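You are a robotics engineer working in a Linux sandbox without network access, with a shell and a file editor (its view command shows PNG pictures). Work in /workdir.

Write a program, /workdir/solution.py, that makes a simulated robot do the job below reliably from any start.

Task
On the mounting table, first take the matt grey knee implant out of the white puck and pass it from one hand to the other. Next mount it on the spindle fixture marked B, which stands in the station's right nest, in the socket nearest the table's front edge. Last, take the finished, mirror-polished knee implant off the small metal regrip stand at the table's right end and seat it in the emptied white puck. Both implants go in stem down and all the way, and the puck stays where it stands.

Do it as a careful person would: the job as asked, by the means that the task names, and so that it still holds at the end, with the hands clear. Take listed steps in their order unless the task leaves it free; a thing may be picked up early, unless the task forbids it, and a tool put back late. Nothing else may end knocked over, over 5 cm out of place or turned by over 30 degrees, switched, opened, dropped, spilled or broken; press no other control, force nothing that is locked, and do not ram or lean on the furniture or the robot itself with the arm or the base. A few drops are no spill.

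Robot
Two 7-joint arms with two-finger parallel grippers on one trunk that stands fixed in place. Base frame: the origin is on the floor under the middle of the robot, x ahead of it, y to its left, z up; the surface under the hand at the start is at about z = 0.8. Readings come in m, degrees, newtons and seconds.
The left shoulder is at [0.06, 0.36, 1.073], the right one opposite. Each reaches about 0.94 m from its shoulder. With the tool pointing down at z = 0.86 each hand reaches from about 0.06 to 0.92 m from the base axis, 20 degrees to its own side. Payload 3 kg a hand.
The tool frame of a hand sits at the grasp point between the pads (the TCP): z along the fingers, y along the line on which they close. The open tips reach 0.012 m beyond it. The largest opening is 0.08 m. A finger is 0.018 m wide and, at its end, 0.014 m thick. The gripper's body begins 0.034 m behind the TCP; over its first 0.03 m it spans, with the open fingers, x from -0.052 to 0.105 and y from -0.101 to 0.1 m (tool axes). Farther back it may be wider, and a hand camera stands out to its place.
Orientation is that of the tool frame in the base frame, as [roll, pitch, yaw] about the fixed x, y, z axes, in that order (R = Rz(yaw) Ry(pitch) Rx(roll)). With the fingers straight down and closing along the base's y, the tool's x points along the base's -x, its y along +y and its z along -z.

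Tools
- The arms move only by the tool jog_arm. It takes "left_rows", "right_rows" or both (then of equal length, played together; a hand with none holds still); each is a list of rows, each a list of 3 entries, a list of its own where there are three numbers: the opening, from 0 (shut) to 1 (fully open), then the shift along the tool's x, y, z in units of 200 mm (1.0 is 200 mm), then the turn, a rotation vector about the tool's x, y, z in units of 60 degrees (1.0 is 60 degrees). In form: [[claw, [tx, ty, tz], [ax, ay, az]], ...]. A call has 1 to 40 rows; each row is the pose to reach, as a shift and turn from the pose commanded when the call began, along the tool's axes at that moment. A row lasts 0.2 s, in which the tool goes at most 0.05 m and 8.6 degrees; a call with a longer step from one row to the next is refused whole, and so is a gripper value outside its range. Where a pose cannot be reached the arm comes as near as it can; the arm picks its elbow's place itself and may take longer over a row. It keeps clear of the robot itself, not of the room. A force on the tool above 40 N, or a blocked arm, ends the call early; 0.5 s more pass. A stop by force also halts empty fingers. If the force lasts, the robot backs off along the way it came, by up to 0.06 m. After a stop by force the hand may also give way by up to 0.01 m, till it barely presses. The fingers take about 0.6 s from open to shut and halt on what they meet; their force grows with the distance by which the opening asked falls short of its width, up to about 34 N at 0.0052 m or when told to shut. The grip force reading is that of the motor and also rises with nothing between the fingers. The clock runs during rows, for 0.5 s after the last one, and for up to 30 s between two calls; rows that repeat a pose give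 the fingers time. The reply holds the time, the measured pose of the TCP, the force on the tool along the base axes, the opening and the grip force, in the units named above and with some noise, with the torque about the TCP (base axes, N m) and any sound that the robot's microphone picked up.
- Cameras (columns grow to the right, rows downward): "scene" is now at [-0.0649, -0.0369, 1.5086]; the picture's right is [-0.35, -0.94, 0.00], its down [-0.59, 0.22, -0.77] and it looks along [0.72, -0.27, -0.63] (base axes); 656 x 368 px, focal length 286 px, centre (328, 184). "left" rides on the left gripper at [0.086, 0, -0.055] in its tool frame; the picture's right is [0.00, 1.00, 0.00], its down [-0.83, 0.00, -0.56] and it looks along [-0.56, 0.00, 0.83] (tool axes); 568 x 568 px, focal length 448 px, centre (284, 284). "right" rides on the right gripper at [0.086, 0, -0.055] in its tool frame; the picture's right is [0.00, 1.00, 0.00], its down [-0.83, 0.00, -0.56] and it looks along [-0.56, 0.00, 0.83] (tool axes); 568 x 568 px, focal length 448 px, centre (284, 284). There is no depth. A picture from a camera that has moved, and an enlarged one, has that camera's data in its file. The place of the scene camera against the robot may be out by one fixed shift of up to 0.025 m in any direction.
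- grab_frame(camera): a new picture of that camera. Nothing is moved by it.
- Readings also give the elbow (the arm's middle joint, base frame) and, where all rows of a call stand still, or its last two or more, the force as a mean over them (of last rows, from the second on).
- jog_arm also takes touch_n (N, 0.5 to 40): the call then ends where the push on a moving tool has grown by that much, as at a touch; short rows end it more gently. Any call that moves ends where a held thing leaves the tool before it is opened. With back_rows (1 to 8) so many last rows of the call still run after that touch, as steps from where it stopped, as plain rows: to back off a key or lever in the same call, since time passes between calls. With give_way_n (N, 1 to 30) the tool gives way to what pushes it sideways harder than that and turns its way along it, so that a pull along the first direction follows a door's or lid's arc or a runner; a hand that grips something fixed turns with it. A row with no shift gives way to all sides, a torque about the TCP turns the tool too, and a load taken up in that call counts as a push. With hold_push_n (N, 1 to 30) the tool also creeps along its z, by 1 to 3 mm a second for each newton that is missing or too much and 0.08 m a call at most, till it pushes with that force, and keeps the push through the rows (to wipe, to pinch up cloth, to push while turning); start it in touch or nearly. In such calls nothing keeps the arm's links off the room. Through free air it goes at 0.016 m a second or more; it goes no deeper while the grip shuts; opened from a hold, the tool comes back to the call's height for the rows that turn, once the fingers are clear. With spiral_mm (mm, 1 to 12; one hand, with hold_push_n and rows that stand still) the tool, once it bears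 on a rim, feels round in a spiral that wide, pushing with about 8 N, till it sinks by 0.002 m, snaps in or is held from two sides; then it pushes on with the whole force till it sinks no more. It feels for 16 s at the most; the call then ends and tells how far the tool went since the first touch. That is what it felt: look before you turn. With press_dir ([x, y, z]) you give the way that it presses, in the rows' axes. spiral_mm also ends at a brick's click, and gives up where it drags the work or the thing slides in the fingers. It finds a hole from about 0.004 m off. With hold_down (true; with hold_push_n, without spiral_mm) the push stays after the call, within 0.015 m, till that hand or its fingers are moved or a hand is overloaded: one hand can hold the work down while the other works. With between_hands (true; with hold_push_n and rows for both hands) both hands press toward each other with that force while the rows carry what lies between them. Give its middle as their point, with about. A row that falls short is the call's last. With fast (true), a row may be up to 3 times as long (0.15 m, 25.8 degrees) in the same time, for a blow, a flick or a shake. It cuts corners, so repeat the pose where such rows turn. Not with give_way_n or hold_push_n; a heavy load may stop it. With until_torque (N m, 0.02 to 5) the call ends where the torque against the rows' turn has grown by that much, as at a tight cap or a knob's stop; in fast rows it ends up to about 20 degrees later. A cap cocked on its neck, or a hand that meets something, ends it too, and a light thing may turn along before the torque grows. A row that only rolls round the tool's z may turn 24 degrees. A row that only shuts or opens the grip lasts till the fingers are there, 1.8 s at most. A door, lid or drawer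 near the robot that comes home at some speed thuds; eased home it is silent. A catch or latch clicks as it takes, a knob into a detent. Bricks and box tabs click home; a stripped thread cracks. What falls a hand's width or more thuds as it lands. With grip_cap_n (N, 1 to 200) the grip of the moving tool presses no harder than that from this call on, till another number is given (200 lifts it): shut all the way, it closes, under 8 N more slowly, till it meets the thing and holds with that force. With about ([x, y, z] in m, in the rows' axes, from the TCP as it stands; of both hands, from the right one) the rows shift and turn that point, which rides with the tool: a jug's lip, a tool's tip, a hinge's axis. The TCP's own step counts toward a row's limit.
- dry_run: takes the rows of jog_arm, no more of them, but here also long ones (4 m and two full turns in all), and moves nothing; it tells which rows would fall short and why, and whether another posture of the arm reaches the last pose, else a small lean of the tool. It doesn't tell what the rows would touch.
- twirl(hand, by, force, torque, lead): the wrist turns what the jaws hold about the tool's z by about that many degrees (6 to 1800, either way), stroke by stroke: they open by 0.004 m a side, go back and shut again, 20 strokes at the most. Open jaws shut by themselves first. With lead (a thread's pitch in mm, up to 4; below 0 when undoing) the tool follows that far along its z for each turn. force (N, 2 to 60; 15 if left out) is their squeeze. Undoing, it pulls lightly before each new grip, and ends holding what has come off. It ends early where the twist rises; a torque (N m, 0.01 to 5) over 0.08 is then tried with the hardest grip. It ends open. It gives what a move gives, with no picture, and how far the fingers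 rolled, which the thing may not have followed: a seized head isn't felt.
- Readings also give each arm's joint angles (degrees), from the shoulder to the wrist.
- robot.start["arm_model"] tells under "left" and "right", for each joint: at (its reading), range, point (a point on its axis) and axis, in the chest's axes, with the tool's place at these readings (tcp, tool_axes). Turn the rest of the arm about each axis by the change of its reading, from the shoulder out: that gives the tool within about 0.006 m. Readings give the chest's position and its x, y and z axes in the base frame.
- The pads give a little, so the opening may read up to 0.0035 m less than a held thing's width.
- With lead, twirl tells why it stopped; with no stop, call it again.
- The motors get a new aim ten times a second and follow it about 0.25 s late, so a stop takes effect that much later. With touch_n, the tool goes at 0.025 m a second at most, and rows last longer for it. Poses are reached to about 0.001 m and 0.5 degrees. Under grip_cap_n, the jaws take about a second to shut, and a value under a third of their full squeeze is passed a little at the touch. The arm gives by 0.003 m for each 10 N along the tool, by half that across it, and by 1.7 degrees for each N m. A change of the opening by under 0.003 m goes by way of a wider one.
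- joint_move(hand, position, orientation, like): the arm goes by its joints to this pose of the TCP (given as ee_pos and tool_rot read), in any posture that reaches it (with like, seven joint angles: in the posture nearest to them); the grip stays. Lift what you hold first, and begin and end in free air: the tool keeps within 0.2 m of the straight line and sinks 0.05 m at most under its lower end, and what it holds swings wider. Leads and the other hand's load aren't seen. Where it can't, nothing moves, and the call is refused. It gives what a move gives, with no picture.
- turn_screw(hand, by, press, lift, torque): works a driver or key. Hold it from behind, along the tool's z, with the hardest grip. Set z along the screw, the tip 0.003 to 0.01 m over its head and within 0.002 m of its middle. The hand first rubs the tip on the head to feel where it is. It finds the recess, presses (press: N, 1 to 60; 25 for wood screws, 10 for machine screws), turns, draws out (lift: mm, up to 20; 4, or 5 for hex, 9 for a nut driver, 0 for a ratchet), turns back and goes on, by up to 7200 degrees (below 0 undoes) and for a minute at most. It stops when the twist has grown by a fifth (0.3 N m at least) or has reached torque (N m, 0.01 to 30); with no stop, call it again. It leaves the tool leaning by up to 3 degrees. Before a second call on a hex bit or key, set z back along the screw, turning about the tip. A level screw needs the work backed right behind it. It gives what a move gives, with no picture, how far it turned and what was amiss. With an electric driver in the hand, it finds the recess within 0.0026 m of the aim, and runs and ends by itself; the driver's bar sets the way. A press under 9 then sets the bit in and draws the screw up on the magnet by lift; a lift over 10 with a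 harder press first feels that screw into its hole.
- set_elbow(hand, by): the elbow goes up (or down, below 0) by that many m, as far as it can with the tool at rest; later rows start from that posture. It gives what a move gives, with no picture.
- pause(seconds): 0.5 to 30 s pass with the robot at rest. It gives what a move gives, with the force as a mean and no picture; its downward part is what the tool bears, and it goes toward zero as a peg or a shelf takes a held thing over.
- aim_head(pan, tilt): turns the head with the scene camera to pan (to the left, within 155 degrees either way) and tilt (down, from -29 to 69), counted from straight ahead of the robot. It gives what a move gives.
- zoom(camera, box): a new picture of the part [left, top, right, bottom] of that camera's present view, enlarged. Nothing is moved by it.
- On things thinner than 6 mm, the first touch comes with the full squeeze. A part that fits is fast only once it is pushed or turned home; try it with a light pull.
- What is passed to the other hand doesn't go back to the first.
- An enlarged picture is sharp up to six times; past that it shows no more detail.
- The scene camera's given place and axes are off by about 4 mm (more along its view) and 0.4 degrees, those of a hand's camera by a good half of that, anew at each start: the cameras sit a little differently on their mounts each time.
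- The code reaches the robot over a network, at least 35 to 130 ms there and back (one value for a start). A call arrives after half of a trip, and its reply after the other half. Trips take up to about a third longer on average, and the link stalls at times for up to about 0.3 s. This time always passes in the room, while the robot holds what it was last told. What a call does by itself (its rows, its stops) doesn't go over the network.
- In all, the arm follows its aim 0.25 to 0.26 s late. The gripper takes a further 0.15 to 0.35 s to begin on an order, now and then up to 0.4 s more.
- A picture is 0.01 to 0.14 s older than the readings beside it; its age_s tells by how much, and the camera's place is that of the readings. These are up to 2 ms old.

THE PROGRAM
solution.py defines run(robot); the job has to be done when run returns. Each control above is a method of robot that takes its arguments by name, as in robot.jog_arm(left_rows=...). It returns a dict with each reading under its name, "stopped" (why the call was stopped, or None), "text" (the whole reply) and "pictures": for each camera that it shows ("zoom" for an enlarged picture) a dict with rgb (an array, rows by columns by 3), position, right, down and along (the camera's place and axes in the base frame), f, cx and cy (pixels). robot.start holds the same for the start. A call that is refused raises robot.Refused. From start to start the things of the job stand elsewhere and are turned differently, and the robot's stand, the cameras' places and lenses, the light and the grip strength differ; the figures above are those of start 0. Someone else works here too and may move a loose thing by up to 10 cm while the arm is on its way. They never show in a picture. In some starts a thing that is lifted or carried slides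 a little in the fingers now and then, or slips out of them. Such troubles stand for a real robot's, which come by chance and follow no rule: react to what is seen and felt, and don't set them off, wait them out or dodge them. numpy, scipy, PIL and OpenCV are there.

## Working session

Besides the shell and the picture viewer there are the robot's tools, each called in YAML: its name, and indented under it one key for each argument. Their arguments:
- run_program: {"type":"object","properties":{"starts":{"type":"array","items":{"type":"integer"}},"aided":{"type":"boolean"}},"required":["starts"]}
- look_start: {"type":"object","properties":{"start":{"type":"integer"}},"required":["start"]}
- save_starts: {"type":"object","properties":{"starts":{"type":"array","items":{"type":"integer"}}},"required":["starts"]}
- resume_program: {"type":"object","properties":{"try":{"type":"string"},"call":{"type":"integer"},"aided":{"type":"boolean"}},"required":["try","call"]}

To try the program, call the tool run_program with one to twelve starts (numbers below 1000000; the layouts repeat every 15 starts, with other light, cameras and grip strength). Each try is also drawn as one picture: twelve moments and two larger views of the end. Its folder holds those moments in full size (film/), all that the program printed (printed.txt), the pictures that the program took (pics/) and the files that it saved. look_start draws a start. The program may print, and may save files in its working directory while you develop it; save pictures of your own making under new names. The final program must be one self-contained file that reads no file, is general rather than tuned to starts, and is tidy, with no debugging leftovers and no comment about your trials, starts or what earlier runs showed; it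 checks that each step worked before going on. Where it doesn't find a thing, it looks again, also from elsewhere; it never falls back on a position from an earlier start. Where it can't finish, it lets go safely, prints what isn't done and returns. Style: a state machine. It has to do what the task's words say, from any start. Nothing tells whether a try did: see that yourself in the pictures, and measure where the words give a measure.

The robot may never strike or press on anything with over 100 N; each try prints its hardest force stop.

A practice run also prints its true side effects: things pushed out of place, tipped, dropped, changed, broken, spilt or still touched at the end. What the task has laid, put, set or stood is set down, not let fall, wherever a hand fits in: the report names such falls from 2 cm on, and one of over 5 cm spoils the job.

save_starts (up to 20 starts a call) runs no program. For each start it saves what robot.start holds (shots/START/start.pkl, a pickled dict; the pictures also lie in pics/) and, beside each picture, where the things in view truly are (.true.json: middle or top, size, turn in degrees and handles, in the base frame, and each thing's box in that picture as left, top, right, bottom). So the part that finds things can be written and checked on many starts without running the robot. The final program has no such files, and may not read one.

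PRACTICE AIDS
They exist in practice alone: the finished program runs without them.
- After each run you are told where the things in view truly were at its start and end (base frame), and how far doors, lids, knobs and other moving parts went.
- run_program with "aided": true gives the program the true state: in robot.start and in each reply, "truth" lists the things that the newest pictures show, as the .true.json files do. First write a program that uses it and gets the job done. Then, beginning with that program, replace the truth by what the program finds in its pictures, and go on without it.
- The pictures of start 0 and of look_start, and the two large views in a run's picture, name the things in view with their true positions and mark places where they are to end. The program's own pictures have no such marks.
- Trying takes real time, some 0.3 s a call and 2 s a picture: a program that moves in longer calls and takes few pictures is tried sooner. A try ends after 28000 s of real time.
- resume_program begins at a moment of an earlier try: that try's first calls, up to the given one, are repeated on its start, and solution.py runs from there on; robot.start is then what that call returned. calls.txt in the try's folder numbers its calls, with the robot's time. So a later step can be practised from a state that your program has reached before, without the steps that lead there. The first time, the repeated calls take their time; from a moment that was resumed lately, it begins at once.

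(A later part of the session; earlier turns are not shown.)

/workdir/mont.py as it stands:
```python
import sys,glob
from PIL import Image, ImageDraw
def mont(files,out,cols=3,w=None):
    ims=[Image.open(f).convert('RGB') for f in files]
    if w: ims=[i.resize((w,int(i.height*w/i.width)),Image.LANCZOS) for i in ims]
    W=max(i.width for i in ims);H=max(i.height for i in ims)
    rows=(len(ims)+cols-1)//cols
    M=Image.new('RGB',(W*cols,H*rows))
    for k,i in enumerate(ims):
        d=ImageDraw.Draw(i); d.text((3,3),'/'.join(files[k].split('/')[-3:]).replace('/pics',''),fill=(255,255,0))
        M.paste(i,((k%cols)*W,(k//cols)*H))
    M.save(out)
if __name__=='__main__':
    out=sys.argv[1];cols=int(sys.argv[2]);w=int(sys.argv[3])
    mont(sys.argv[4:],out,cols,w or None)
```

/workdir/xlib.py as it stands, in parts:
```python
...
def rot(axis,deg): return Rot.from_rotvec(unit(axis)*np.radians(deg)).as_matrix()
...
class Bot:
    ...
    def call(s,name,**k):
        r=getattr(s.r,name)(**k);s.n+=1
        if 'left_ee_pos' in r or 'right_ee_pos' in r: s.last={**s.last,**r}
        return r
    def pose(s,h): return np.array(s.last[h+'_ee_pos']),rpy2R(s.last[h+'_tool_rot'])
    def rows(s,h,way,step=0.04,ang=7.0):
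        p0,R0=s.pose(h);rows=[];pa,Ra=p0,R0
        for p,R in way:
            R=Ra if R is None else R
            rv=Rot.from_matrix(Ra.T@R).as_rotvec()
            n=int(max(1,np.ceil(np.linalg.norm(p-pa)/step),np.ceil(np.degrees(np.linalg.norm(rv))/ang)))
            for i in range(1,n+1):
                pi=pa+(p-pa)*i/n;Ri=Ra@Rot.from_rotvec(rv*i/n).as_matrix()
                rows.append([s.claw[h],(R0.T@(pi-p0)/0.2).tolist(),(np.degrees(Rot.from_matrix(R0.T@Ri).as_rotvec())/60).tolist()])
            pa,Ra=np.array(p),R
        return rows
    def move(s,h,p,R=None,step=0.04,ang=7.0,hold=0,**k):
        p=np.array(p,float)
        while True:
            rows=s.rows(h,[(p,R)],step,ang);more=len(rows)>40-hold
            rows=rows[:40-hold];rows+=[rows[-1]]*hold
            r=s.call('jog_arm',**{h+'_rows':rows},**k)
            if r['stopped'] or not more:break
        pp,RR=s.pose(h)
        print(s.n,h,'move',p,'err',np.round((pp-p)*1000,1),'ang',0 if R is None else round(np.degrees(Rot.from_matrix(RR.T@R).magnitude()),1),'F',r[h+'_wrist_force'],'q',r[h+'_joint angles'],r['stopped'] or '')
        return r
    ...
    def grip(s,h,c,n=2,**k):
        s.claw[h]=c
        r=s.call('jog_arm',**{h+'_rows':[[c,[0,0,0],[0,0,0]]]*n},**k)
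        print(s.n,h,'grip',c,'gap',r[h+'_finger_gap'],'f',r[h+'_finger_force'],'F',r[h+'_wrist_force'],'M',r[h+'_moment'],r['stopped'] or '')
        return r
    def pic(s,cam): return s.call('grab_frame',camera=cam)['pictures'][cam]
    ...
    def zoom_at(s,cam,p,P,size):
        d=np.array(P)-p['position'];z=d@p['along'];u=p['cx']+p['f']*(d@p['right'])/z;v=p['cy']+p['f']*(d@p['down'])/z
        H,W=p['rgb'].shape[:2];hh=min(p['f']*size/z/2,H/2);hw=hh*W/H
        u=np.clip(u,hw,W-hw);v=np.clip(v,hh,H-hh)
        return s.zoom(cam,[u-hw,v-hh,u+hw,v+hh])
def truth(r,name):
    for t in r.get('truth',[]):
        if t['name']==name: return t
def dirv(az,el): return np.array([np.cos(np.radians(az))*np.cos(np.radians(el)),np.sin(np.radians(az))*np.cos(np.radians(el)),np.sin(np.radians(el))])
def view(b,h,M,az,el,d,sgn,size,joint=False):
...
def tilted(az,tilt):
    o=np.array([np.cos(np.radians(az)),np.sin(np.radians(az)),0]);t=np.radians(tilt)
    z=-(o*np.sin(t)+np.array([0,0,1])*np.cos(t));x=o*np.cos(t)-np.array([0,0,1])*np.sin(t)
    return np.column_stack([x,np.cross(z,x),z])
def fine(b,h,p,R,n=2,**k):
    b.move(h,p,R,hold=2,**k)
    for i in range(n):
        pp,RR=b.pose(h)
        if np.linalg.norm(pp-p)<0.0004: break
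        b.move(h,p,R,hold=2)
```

```bash
cd /workdir; cat > x1.py <<'EOF'
def run(robot):
    b=Bot(robot)
    M=np.array([0.53,-0.3,0.82]); D=tilted(180,0)
    b.move('left',[0.45,0.2,1.25])
    fine(b,'right',M+[-0.02,0,0.13],D)
    fine(b,'right',M+[-0.02,0,0.058],D,step=0.02)
    r=b.grip('right',0.0,1)
    r=b.call('pause',seconds=2);print(r['right_mean force'],truth(r,'matt knee implant'))
    b.pic('right')
    b.move('right',M+[-0.02,0,0.11],D,step=0.005)
    r=b.call('pause',seconds=2);print(r['right_mean force'],r['right_moment'],r['right_ee_pos'],truth(r,'matt knee implant'))
    b.pic('right')
    T=np.array([0.48,-0.15,1.1])
    b.move('right',T+[0,0,-0.05],D,hold=3)
    for az in (180,225,270):
        fine(b,'right',T,tilted(az,0))
        C=T+rot([0,0,1],az-180)@np.array([0.02,0,-0.02])
        if az==180: view(b,'left',C,90,0,0.3,-1,0.11)
        else:
            p=b.pic('left');b.zoom_at('left',p,C,0.11)
        r=b.call('pause',seconds=1);print(r['right_ee_pos'],r['right_tool_rot'],truth(r,'matt knee implant'))
    b.pic('right')
EOF
cat xlib.py x1.py > solution.py
```

```text
(no output)
```

run_program:
  starts: [0]
  aided: true

```text
start 0: the program ran to its end; ended at 48 s after 34 calls; force stops 0; side effects: casting is still touched; picture: runs/010_start0/film.png
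truly, at the start (base frame, m): matt knee implant middle [0.53, -0.3, 0.859], turned -90.0 degrees; fixture B socket 1 top [0.845, -0.01, 1.03], turned -110.0 degrees; polished knee implant middle [0.695, -0.65, 1.029], turned -30.0 degrees; white puck socket top [0.53, -0.3, 0.82], turned -90.0 degrees; spindle fixture middle [0.9, -0.01, 1.19], turned -90.0 degrees
truly, at the end (base frame, m): matt knee implant middle [0.48, -0.13, 1.08], turned 0.0 degrees; fixture B socket 1 top [0.845, -0.01, 1.03], turned -110.0 degrees; polished knee implant middle [0.695, -0.65, 1.029], turned -30.0 degrees; white puck socket top [0.53, -0.3, 0.82], turned -90.0 degrees; carrier puck middle [0.53, -0.3, 0.823], turned -90.0 degrees; catch tray middle [0.695, -0.02, 0.807], turned -90.0 degrees; spindle fixture middle [0.9, -0.01, 1.19], turned -90.0 degrees; right turning nest middle [0.9, -0.01, 0.959], turned to -0.0 degrees (shut 0.0, open 360.0); catch tray middle [0.695, 0.3, 0.807], turned -90.0 degrees
truly, parts that move: right table drawer slides from 0 (shut) to 380 (open) mm: 0 at the start, 0 to 0 on the way, 0 at the end; right turning nest turns from 0 (shut) to 360 (open) degrees: -0 at the start, -0 to -0 on the way, -0 at the end
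0.02] {'name': 'matt knee implant', 'centre': [0.53, -0.3, 0.859], 'size': [0.06, 0.057, 0.078], 'yaw': -90.0, 'tilt': 0, 'foot_top_z': [0.82, 0.898]}
11 right move [ 0.51 -0.3   0.93] err [-0.4  1.3 -0.2] ang 0.1 F [-0.3, 0.0, -2.8] q [0.9, -2.7, 6.9, 145.4, 0.6, 37.3, 7.3] 
[-0.06, -0.21, -3.13] [-0.02, 0.09, -0.02] [0.5096, -0.2988, 0.9295] {'name': 'matt knee implant', 'centre': [0.53, -0.299, 0.91], 'size': [0.06, 0.057, 0.078], 'yaw': -90.0, 'tilt': 0, 'foot_top_z': [0.871, 0.949]}
14 right move [ 0.48 -0.15  1.05] err [ 1.8 -0.2  2.6] ang 0.1 F [-0.6, 0.2, -2.9] q [9.3, -12.3, 16.5, 134.6, 4.2, 57.3, 23.2] 
15 right move [ 0.48 -0.15  1.1 ] err [-0.5  1.9 -3. ] ang 0.1 F [0.1, 0.0, -2.4] q [9.5, -15.1, 16.1, 130.7, 4.7, 63.9, 23.0] 
16 right move [ 0.48 -0.15  1.1 ] err [-1.3 -0.4  0.6] ang 0.1 F [-0.4, -0.4, -3.3] q [9.5, -15.6, 15.9, 130.6, 4.7, 64.4, 22.8] 
17 right move [ 0.48 -0.15  1.1 ] err [ 0.2 -0.9  0.6] ang 0.1 F [-0.4, 0.5, -3.0] q [9.4, -15.4, 15.9, 130.4, 4.7, 64.4, 22.7] 
18 left move [0.5    0.0567 1.1201] err [ 3.4  1.2 -1. ] ang 0.2 F [0.0, -0.1, -0.5] q [89.1, -25.0, -60.3, 136.2, 47.0, 38.0, -97.2] 
[0.4804, -0.1504, 1.1005] [179.9, 0.0, 180.0] {'name': 'matt knee implant', 'centre': [0.5, -0.151, 1.081], 'size': [0.06, 0.057, 0.078], 'yaw': -90.0, 'tilt': 0, 'foot_top_z': [1.042, 1.12]}
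22 right move [ 0.48 -0.15  1.1 ] err [-1.2 -1.3  0.4] ang 0.5 F [0.0, 0.0, -2.7] q [14.6, -15.3, 11.2, 130.6, 3.0, 64.4, -20.6] 
23 right move [ 0.48 -0.15  1.1 ] err [ 1.   0.6 -0.8] ang 0.3 F [0.2, -0.4, -3.6] q [14.6, -14.6, 11.2, 130.2, 2.9, 64.3, -20.9] 
24 right move [ 0.48 -0.15  1.1 ] err [-0.4 -0.2  0.1] ang 0.2 F [0.5, -0.3, -2.6] q [14.7, -15.1, 11.1, 130.6, 3.3, 64.2, -21.2] 
[0.4796, -0.1502, 1.1] [180.0, 0.2, -134.9] {'name': 'matt knee implant', 'centre': [0.494, -0.136, 1.08], 'size': [0.06, 0.057, 0.078], 'yaw': -45.0, 'tilt': 0, 'foot_top_z': [1.041, 1.119]}
28 right move [ 0.48 -0.15  1.1 ] err [-0.4 -1.  -1. ] ang 0.2 F [0.7, -0.6, -3.6] q [19.6, -15.0, 6.4, 130.8, 2.0, 63.9, -65.0] 
29 right move [ 0.48 -0.15  1.1 ] err [ 0.2 -0.1  1.3] ang 0.4 F [0.4, 0.2, -3.5] q [19.7, -14.9, 6.4, 130.4, 1.9, 64.3, -65.4] 
30 right move [ 0.48 -0.15  1.1 ] err [ 0.3 -0.2  0.4] ang 0.4 F [-0.2, -0.1, -2.8] q [19.6, -14.6, 6.6, 130.2, 1.5, 64.6, -64.5] 
[0.4803, -0.1502, 1.1004] [179.9, -0.4, -90.1] {'name': 'matt knee implant', 'centre': [0.48, -0.13, 1.08], 'size': [0.06, 0.057, 0.078], 'yaw': 0.0, 'tilt': 0, 'foot_top_z': [1.041, 1.12]}
```

```bash
cd /workdir; python3 mont.py tmp/a.png 3 600 $(ls runs/010_start0/pics/*.png | grep -v 000_)
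```

```text
(no output)
```

View /workdir/tmp/a.png

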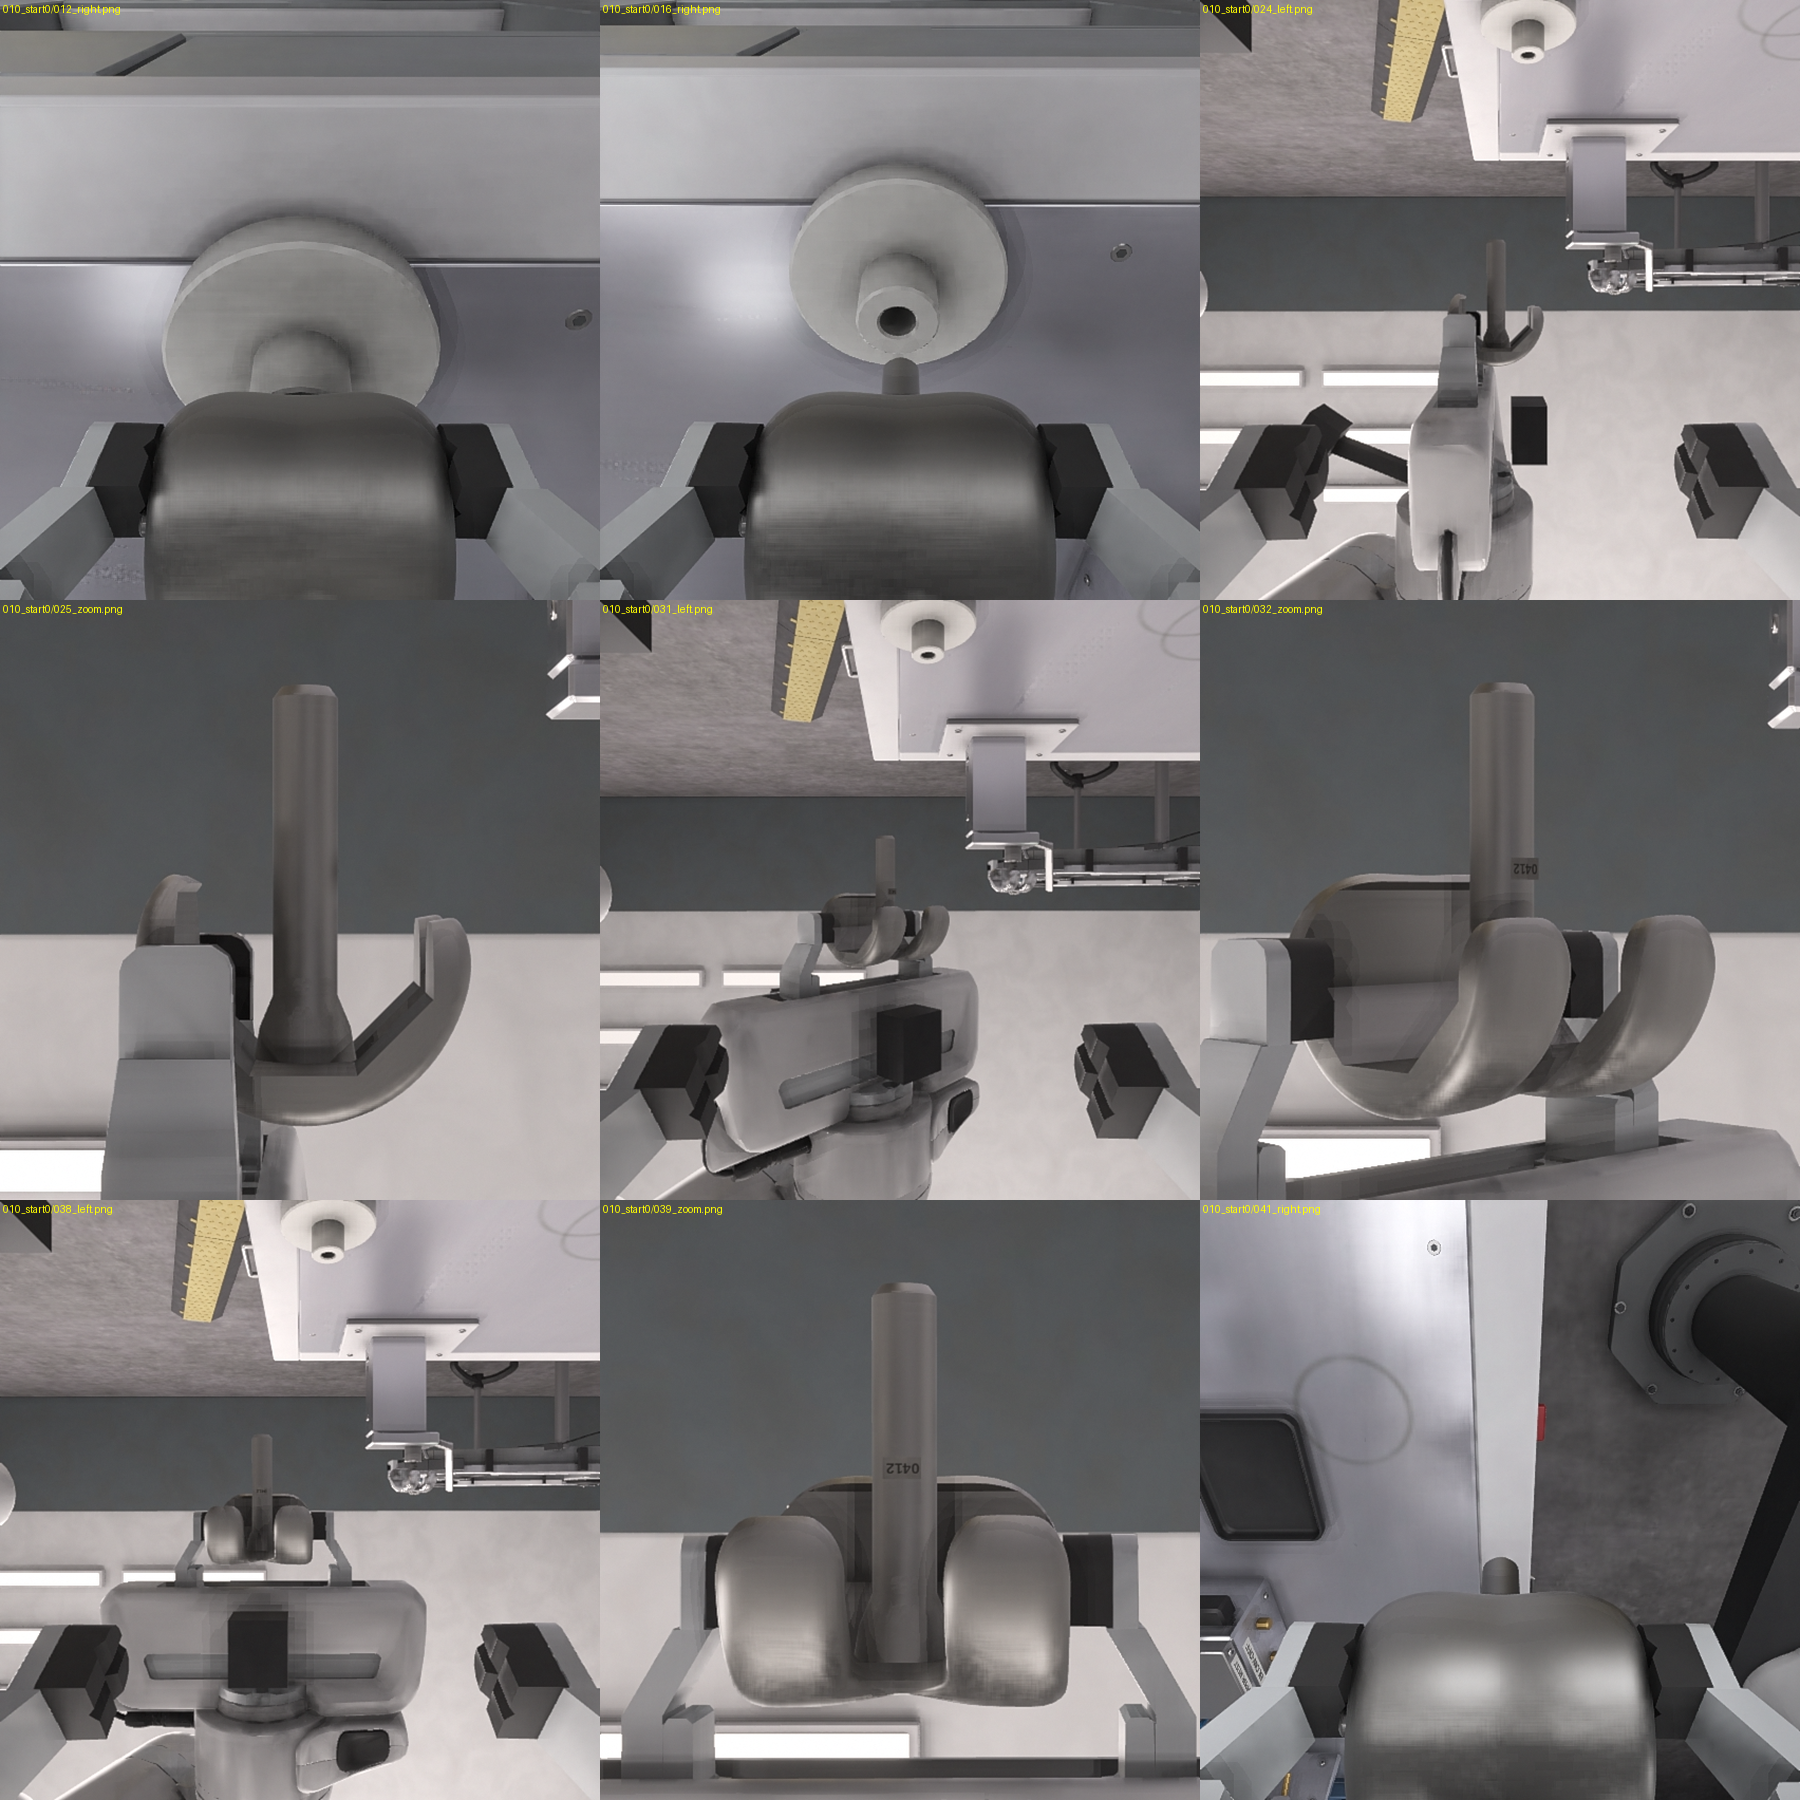

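```bash
cd /workdir; python3 - <<'EOF'
import re
s=open('xlib.py').read()
s=s.replace("        s.n=0\n","        s.n=0;s.cmd={h:s.pose(h) for h in('left','right')}\n")
s=s.replace("p0,R0=s.pose(h);rows=[]","p0,R0=s.cmd[h];rows=[]")
s=s.replace("""            r=s.call('jog_arm',**{h+'_rows':rows},**k)
""","""            r=s.call('jog_arm',**{h+'_rows':rows},**k)
            p0,R0=s.cmd[h];l=rows[-1]
            s.cmd[h]=s.pose(h) if r['stopped'] else (p0+R0@np.array(l[1])*0.2,R0@Rot.from_rotvec(np.radians(np.array(l[2])*60)).as_matrix())
""")
s=s.replace("        pp,RR=s.pose(h)\n        print(s.n,h,'jmove'","        pp,RR=s.pose(h);s.cmd[h]=(np.array(p),R)\n        print(s.n,h,'jmove'")
s=s[:s.index('def fine(')]+'''def fine(b,h,p,R,n=2,**k):
    b.move(h,p,R,hold=2,**k)
    for i in range(n):
        pp,RR=b.pose(h)
        if np.linalg.norm(pp-p)<0.0004: break
        c,C=b.cmd[h]
        b.move(h,c+p-pp,R@RR.T@C,hold=2);print('      residual',np.round((b.pose(h)[0]-p)*1000,1))
'''
open('xlib.py','w').write(s)
EOF
cat > x1.py <<'EOF'
def run(robot):
    b=Bot(robot)
    M=np.array([0.53,-0.3,0.82]); D=tilted(180,0)
    b.move('left',[0.45,0.2,1.2])
    fine(b,'right',M+[-0.021,0,0.13],D)
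    fine(b,'right',M+[-0.021,0,0.060],D,step=0.02)
    r=b.grip('right',0.0,1)
    b.move('right',M+[-0.021,0,0.11],D,step=0.005)
    H=np.array([0.58,-0.12,0.95])   # stem tip
    az=100;o=dirv(az,0)
    fine(b,'right',H-0.021*o+[0,0,0.06],tilted(az+180,0))
    for tl in (70,):
        R=tilted(az,tl);G=H+0.022*o+[0,0,0.056]
        fine(b,'left',G-0.08*R[:,2],R)
        b.pic('left')
    for tl in (55,60,65,70,75,80):
        R=tilted(az,tl)
        rows=b.rows('left',[(G-0.06*R[:,2],R),(G,R),(G+0.01*R[:,2],R)],step=0.01)
        r=robot.dry_run(left_rows=rows);print(tl,len(rows),r['text'])
    R=tilted(az,70)
    fine(b,'left',G,R,step=0.02)
    b.pic('left');b.pic('right');p=b.pic('scene');b.zoom_at('scene',p,G,0.25)
    r=b.grip('left',0.0,1);print(r['right_wrist_force'],r['right_moment'],truth(r,'matt knee implant'))
    r=b.grip('right',1.0,1);print(r['left_wrist_force'],r['left_moment'],truth(r,'matt knee implant'))
    c,C=b.cmd['right'];b.move('right',c+[0,0,0.06]-0.02*o,C,step=0.02);b.move('right',c+[0,-0.15,0.15],C)
    r=b.call('pause',seconds=1);print(r['text'],truth(r,'matt knee implant'))
    b.pic('left')
    S=np.array([0.845,-0.01,1.03]);az=160;o=dirv(az,0);R=tilted(az,70)
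    b.move('left',S+0.022*o+[0,0,0.056+0.04]+0.12*o,R)
    fine(b,'left',S+0.022*o+[0,0,0.056+0.033],R)
    b.pic('left')
    view(b,'right',S+[0,0,0.04],250,25,0.3,-1,0.12)
    r=b.move('left',S+0.022*o+[0,0,0.056-0.005],R,step=0.003,touch_n=6);print(r['text'],truth(r,'matt knee implant'))
    p=b.pic('right');b.zoom_at('right',p,S+[0,0,0.04],0.12)
    r=b.grip('left',1.0,1);print(truth(r,'matt knee implant'))
    c,C=b.cmd['left'];b.move('left',c-0.08*C[:,2],C,step=0.02)
    p=b.pic('right');b.zoom_at('right',p,S+[0,0,0.04],0.12);b.pic('left')
EOF
cat xlib.py x1.py > solution.py
```

```text
(no output)
```

run_program:
  starts: [0]
  aided: true

```text
start 0: the program ran to its end; ended at 58 s after 51 calls; force stops 0; side effects: none; picture: runs/011_start0/film.png
truly, at the start (base frame, m): matt knee implant middle [0.53, -0.3, 0.859], turned -90.0 degrees; fixture B socket 1 top [0.845, -0.01, 1.03], turned -110.0 degrees; polished knee implant middle [0.695, -0.65, 1.029], turned -30.0 degrees; white puck socket top [0.53, -0.3, 0.82], turned -90.0 degrees; spindle fixture middle [0.9, -0.01, 1.19], turned -90.0 degrees
truly, at the end (base frame, m): matt knee implant middle [0.665, -0.017, 0.841], turned 87.0 degrees; fixture B socket 1 top [0.845, -0.01, 1.03], turned -110.0 degrees; white puck socket top [0.53, -0.3, 0.82], turned -90.0 degrees; spindle fixture middle [0.9, -0.01, 1.19], turned -90.0 degrees; right turning nest middle [0.9, -0.01, 0.959], turned to 0.0 degrees (shut 0.0, open 360.0); spindle fixture middle [0.9, 0.31, 1.19], turned -90.0 degrees; catch tray middle [0.689, -0.029, 0.807], turned -93.0 degrees; left turning nest middle [0.9, 0.31, 0.959], turned to 0.0 degrees (shut 0.0, open 360.0); catch tray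 middle [0.695, 0.3, 0.807], turned -90.0 degrees
truly, parts that move: right table drawer slides from 0 (shut) to 380 (open) mm: 0 at the start, 0 to 0 on the way, 0 at the end; right turning nest turns from 0 (shut) to 360 (open) degrees: -0 at the start, -0 to -0 on the way, 0 at the end; left turning nest turns from 0 (shut) to 360 (open) degrees: 0 at the start, 0 to 0 on the way, 0 at the end
30 left move [0.7116 0.0386 1.126 ] err [-1.2  0.1 -1.5] ang 0.1 F [0.4, 0.7, -3.2] q [86.5, 35.8, -64.3, 99.4, 142.1, 7.6, -110.1] 
31 left move [ 0.8243 -0.0025  1.119 ] err [-1.1  1.3  0.6] ang 0.1 F [-0.3, 1.1, -3.9] q [58.7, 49.1, -40.3, 71.2, 106.4, 2.0, -75.8] 
32 left move [ 0.8255 -0.0038  1.1184] err [-0.8  1.   0.5] ang 0.2 F [-0.7, -0.2, -3.3] q [58.4, 49.5, -40.2, 70.7, 105.5, 1.9, -74.7] 
      residual [ 0.4 -0.3 -0.1]
33 left move [ 0.8251 -0.0034  1.1185] err [-0.4  0.6  0.3] ang 0.3 F [0.6, -1.2, -3.0] q [58.4, 49.5, -40.2, 70.7, 105.5, 1.9, -74.7] 
      residual [ 0.4 -0.3 -0.2]
35 right move [ 0.7867 -0.1701  1.1937] err [-0.4 -0.8 -0.6] ang 0.3 F [-0.1, -0.2, 0.0] q [2.2, 27.8, 9.0, 68.9, 23.9, 69.3, -66.3] 
38 left move [ 0.8243 -0.0025  1.081 ] err [ 0.5  0.1 32. ] ang 0.5 F [-1.1, 1.0, 0.4] q [58.4, 50.3, -40.6, 69.8, 110.2, 1.8, -78.8] stopped in row 5 (left hand): the force on the tool changed by as much as was asked; the commanded pose now lies on the row's line, as far along as the tool got
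clock: 54.5
left_ee_pos: [0.8248, -0.0024, 1.113]
left_tool_rot: [179.9, 70.5, 159.9]
left_wrist_force: [-1.1, 1.0, 0.4]
left_moment: [0.0, 0.03, -0.01]
left_finger_gap: 0.06
left_finger_force: 34.5
left_joint angles: [58.4, 50.3, -40.6, 69.8, 110.2, 1.8, -78.8]
left_elbow: [0.2538, 0.1467, 1.2278]
right_ee_pos: [0.7862, -0.1709, 1.1931]
right_tool_rot: [180.0, 30.8, -109.8]
right_wrist_force: [0.2, -0.4, -0.2]
right_moment: [0.01, -0.02, 0.02]
right_finger_gap: 0.0798
right_finger_force: 0.1
right_joint angles: [2.2, 27.8, 9.0, 68.9, 23.9, 69.3, -66.3]
right_elbow: [0.2788, -0.3395, 1.3123]
left joints allow a turn about the tool's z of: [170.0, -270.0]
chest position: [0.0001, -0.0001, 1.0729]
chest axes: [[1.0, 0.0, 0.0], [0.0, 1.0, 0.0], [0.0, 0.0, 1.0]]
head pan, tilt: [-20.5, 39.4]
stopped in row 5 (left hand): the force on the tool changed by as much as was asked; the commanded pose now lies on the row's line, as far along as the tool got {'name': 'matt knee implant', 'centre': [0.847, -0.01, 1.095], 'size': [0.06, 0.057, 0.078], 'yaw': 70.0, 'tilt': 0, 'foot_top_z': [1.056, 1.134]}
41 left grip 1.0 gap 0.0802 f 0.1 F [-0.2, 0.1, -0.8] M [0.0, -0.02, 0.03] 
{'name': 'matt knee implant', 'centre': [0.729, -0.008, 0.889], 'size': [0.06, 0.057, 0.078], 'yaw': 60.0, 'tilt': 118, 'foot_top_z': [0.834, 0.943]}
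42 left move [0.7539 0.0234 1.1397] err [ 0.2 -2.7  0.7] ang 0.5 F [-0.1, 0.2, 0.6] q [72.9, 37.5, -51.0, 87.6, 128.7, 2.9, -99.5]
```

```bash
cd /workdir; head -75 runs/011_start0/printed.txt | cut -c1-420; python3 mont.py tmp/a.png 4 500 $(ls runs/011_start0/pics/*.png | grep -v 000_)
```

```text
1 left move [0.45 0.2  1.2 ] err [-3.3 -0.3  1.3] ang 0 F [1.1, -0.3, -0.2] q [29.3, -25.8, -5.6, 125.6, -2.3, 80.0, 24.6] 
2 right move [ 0.509 -0.3    0.95 ] err [ 0.9 -1.4  0.2] ang 0.0 F [-0.3, -0.6, 0.1] q [0.7, -5.3, 6.7, 144.7, 1.0, 40.6, 6.7] 
3 right move [ 0.5081 -0.2986  0.9498] err [ 0.2 -0.9  0.6] ang 0.0 F [0.4, 0.2, -0.7] q [0.9, -5.5, 6.9, 144.9, 1.0, 40.6, 6.9] 
      residual [-0.7  0.5  0.4]
4 right move [ 0.5088 -0.2991  0.9494] err [ 0.6 -0.8 -0.2] ang 0.0 F [0.3, 0.0, -0.1] q [0.8, -5.2, 6.8, 144.8, 1.0, 40.4, 6.9] 
      residual [ 0.4  0.1 -0.8]
5 right move [ 0.509 -0.3    0.88 ] err [ 0.1 -1.  -1.7] ang 0.0 F [-0.2, 0.6, -0.1] q [0.7, 4.6, 6.6, 146.5, -1.1, 28.9, 8.3] 
6 right move [ 0.5089 -0.299   0.8817] err [-0.2 -0.2 -1. ] ang 0.0 F [-0.5, 0.4, -0.4] q [0.8, 4.2, 6.8, 146.6, -1.0, 29.3, 8.4] 
      residual [-0.3  0.8  0.7]
7 right move [ 0.5092 -0.2998  0.881 ] err [ 0.4  0.2 -0.2] ang 0.0 F [-0.3, 0.1, 1.0] q [0.8, 4.3, 6.7, 146.4, -1.0, 29.4, 8.4] 
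      residual [0.6 0.4 0.8]
8 right grip 0.0 gap 0.0597 f 33.9 F [0.1, 0.2, -0.6] M [0.02, -0.02, -0.01] 
9 right move [ 0.509 -0.3    0.93 ] err [ 0.1  0.9 -0.7] ang 0.1 F [0.6, -0.4, -4.0] q [0.9, -2.7, 6.9, 145.5, 0.6, 37.3, 7.3] 
10 right move [ 0.5836 -0.1407  1.01  ] err [ 1.6 -0.  -0.6] ang 0.3 F [-0.7, -0.9, -3.2] q [8.2, 7.7, 14.8, 118.6, -2.4, 54.3, -75.5] 
11 right move [ 0.5821 -0.1407  1.0106] err [ 0.8  0.9 -1.3] ang 0.1 F [-0.6, 0.3, -3.2] q [8.3, 7.2, 14.9, 119.3, -2.4, 53.6, -75.6] 
      residual [-0.7  0.9 -0.7]
12 right move [ 0.5828 -0.1415  1.0113] err [-0.3  0.7 -1. ] ang 0.3 F [-0.6, 0.2, -2.9] q [8.2, 7.0, 14.9, 119.4, -2.4, 53.7, -75.7] 
      residual [-1.1 -0.1  0.3]
13 left move [ 0.5631 -0.0243  1.0334] err [-0.9  0.8 -0.9] ang 0.3 F [0.7, 0.3, -0.3] q [87.9, 19.3, -63.5, 126.3, 111.3, 62.5, -128.7] 
14 left move [ 0.5641 -0.0251  1.0342] err [-0.3  0.  -0.6] ang 0.3 F [0.1, -0.4, -0.4] q [87.4, 19.7, -63.2, 125.7, 110.9, 63.1, -128.3] 
      residual [ 0.7 -0.8  0.2]
15 left move [ 0.5634 -0.0243  1.034 ] err [-0.7 -0.5 -0.3] ang 0.3 F [-0.2, 1.2, -0.3] q [87.5, 19.5, -63.3, 125.8, 110.4, 62.9, -127.7] 
      residual [-0.4 -0.5  0.3]
55 11 every row is in reach
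60 10 every row is in reach
65 11 every row is in reach
70 11 every row is in reach
75 10 every row is in reach
80 11 every row is in reach
17 left move [ 0.5762 -0.0983  1.006 ] err [-0.6  0.6 -1. ] ang 0.1 F [0.0, -0.3, -0.4] q [84.5, 31.4, -56.0, 116.6, 120.2, 62.8, -125.6] 
18 left move [ 0.5768 -0.099   1.007 ] err [-0.3  1.1 -0.1] ang 0.2 F [-0.5, -0.6, 0.0] q [84.4, 31.3, -56.0, 116.4, 120.0, 62.7, -125.3] 
      residual [0.3 0.4 0.9]
19 left move [ 0.5764 -0.0994  1.0061] err [-0.2  0.3  0.7] ang 0.4 F [-0.5, -0.5, -0.5] q [84.5, 31.4, -56.0, 116.3, 120.1, 62.6, -125.3] 
      residual [ 0.  -0.8  0.8]
24 left grip 0.0 gap 0.06 f 33.8 F [-0.6, -0.5, 0.9] M [0.09, 0.07, 0.07] 
[1.3, -0.4, -2.8] [-0.12, -0.08, -0.07] {'name': 'matt knee implant', 'centre': [0.58, -0.121, 0.989], 'size': [0.06, 0.057, 0.078], 'yaw': 10.0, 'tilt': 0, 'foot_top_z': [0.95, 1.028]}
25 right grip 1.0 gap 0.0798 f 0.0 F [0.5, -0.1, 1.1] M [0.0, 0.0, -0.02] 
[-0.2, -0.5, 0.5] [0.08, 0.01, 0.0] {'name': 'matt knee implant', 'centre': [0.58, -0.121, 0.988], 'size': [0.06, 0.057, 0.078], 'yaw': 10.0, 'tilt': 0, 'foot_top_z': [0.948, 1.027]}
26 right move [ 0.5863 -0.1612  1.0713] err [-0.1  0.3 -0.3] ang 0.1 F [0.7, -0.1, -0.5] q [6.8, 2.7, 14.1, 115.2, -0.6, 62.2, -78.9] 
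27 right move [ 0.5828 -0.2915  1.1613] err [ 1.  -1.4 -1.2] ang 0.1 F [0.3, 0.2, -0.3] q [0.3, -6.1, 6.7, 112.3, 0.9, 73.8, -93.4] 
clock: 43.1
left_ee_pos: [0.5762, -0.0986, 1.0062]
left_tool_rot: [-179.8, 69.8, 99.9]
left_wrist_force: [0.5, 0.3, -0.2]
left_mean force: [0.03, 0.04, -0.04]
left_moment: [0.09, 0.04, -0.01]
left_finger_gap: 0.06
left_finger_force: 34.2
left_joint angles: [84.2, 31.4, -55.8, 116.2, 119.6, 63.0, -125.2]
left_elbow: [0.1497, 0.1638, 1.3174]
right_ee_pos: [0.5839, -0.2929, 1.1601]
right_tool_rot: [179.8, 0.1, -79.9]
right_wrist_force: [-0.2, -0.1, 0.2]
right_mean force: [0.14, -0.22, -0.04]
right_moment: [0.01, 0.01, -0.02]
right_finger_gap: 0.0798
right_finger_force: 0.0
right_joint angles: [0.3, -6.1, 6.7, 112.3, 0.8, 73.9, -93.4]
right_elbow: [0.1073, -0.3499, 1.3959]
chest position: [0.0002, -0.0001, 1.0729]
chest axes: [[1.0, 0.0, -0.0001], [0.0, 1.0, 0.0], [0.0001, 0.0, 1.0]]
head pan, tilt: [-20.5, 39.4] {'name': 'matt knee implant', 'centre': [0.58, -0.121, 0.988], 'size': [0.06, 0.057, 0.078], 'yaw': 10.0, 'tilt': 0, 'foot_top_z': [0.949, 1.027]}
30 left move [0.7116 0.0386 1.126 ] err [-1.2  0.1 -1.5] ang 0.1 F [0.4, 0.7, -3.2] q [86.5, 35.8, -64.3, 99.4, 142.1, 7.6, -110.1] 
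31 left move [ 0.8243 -0.0025  1.119 ] err [-1.1  1.3  0.6] ang 0.1 F [-0.3, 1.1, -3.9] q [58.7, 49.1, -40.3, 71.2, 106.4, 2.0, -75.8] 
32 left move [ 0.8255 -0.0038  1.1184] err [-0.8  1.   0.5] ang 0.2 F [-0.7, -0.2, -3.3] q [58.4, 49.5, -40.2, 70.7, 105.5, 1.9, -74.7] 
      residual [ 0.4 -0.3 -0.1]
33 left move [ 0.8251 -0.0034  1.1185] err [-0.4  0.6  0.3] ang 0.3 F [0.6, -1.2, -3.0] q [58.4, 49.5, -40.2, 70.7, 105.5, 1.9, -74.7] 
      residual [ 0.4 -0.3 -0.2]
35 right move [ 0.7867 -0.1701  1.1937] err [-0.4 -0.8 -0.6] ang 0.3 F [-0.1, -0.2, 0.0] q [2.2, 27.8, 9.0, 68.9, 23.9, 69.3, -66.3] 
38 left move [ 0.8243 -0.0025  1.081 ] err [ 0.5  0.1 32. ] ang 0.5 F [-1.1, 1.0, 0.4] q [58.4, 50.3, -40.6, 69.8, 110.2, 1.8, -78.8] stopped in row 5 (left hand): the force on the tool changed by as much as was asked; the commanded pose now lies on the row's line, as far along as the tool got
clock: 54.5
left_ee_pos: [0.8248, -0.0024, 1.113]
left_tool_rot: [179.9, 70.5, 159.9]
left_wrist_force: [-1.1, 1.0, 0.4]
left_moment: [0.0, 0.03, -0.01]
```

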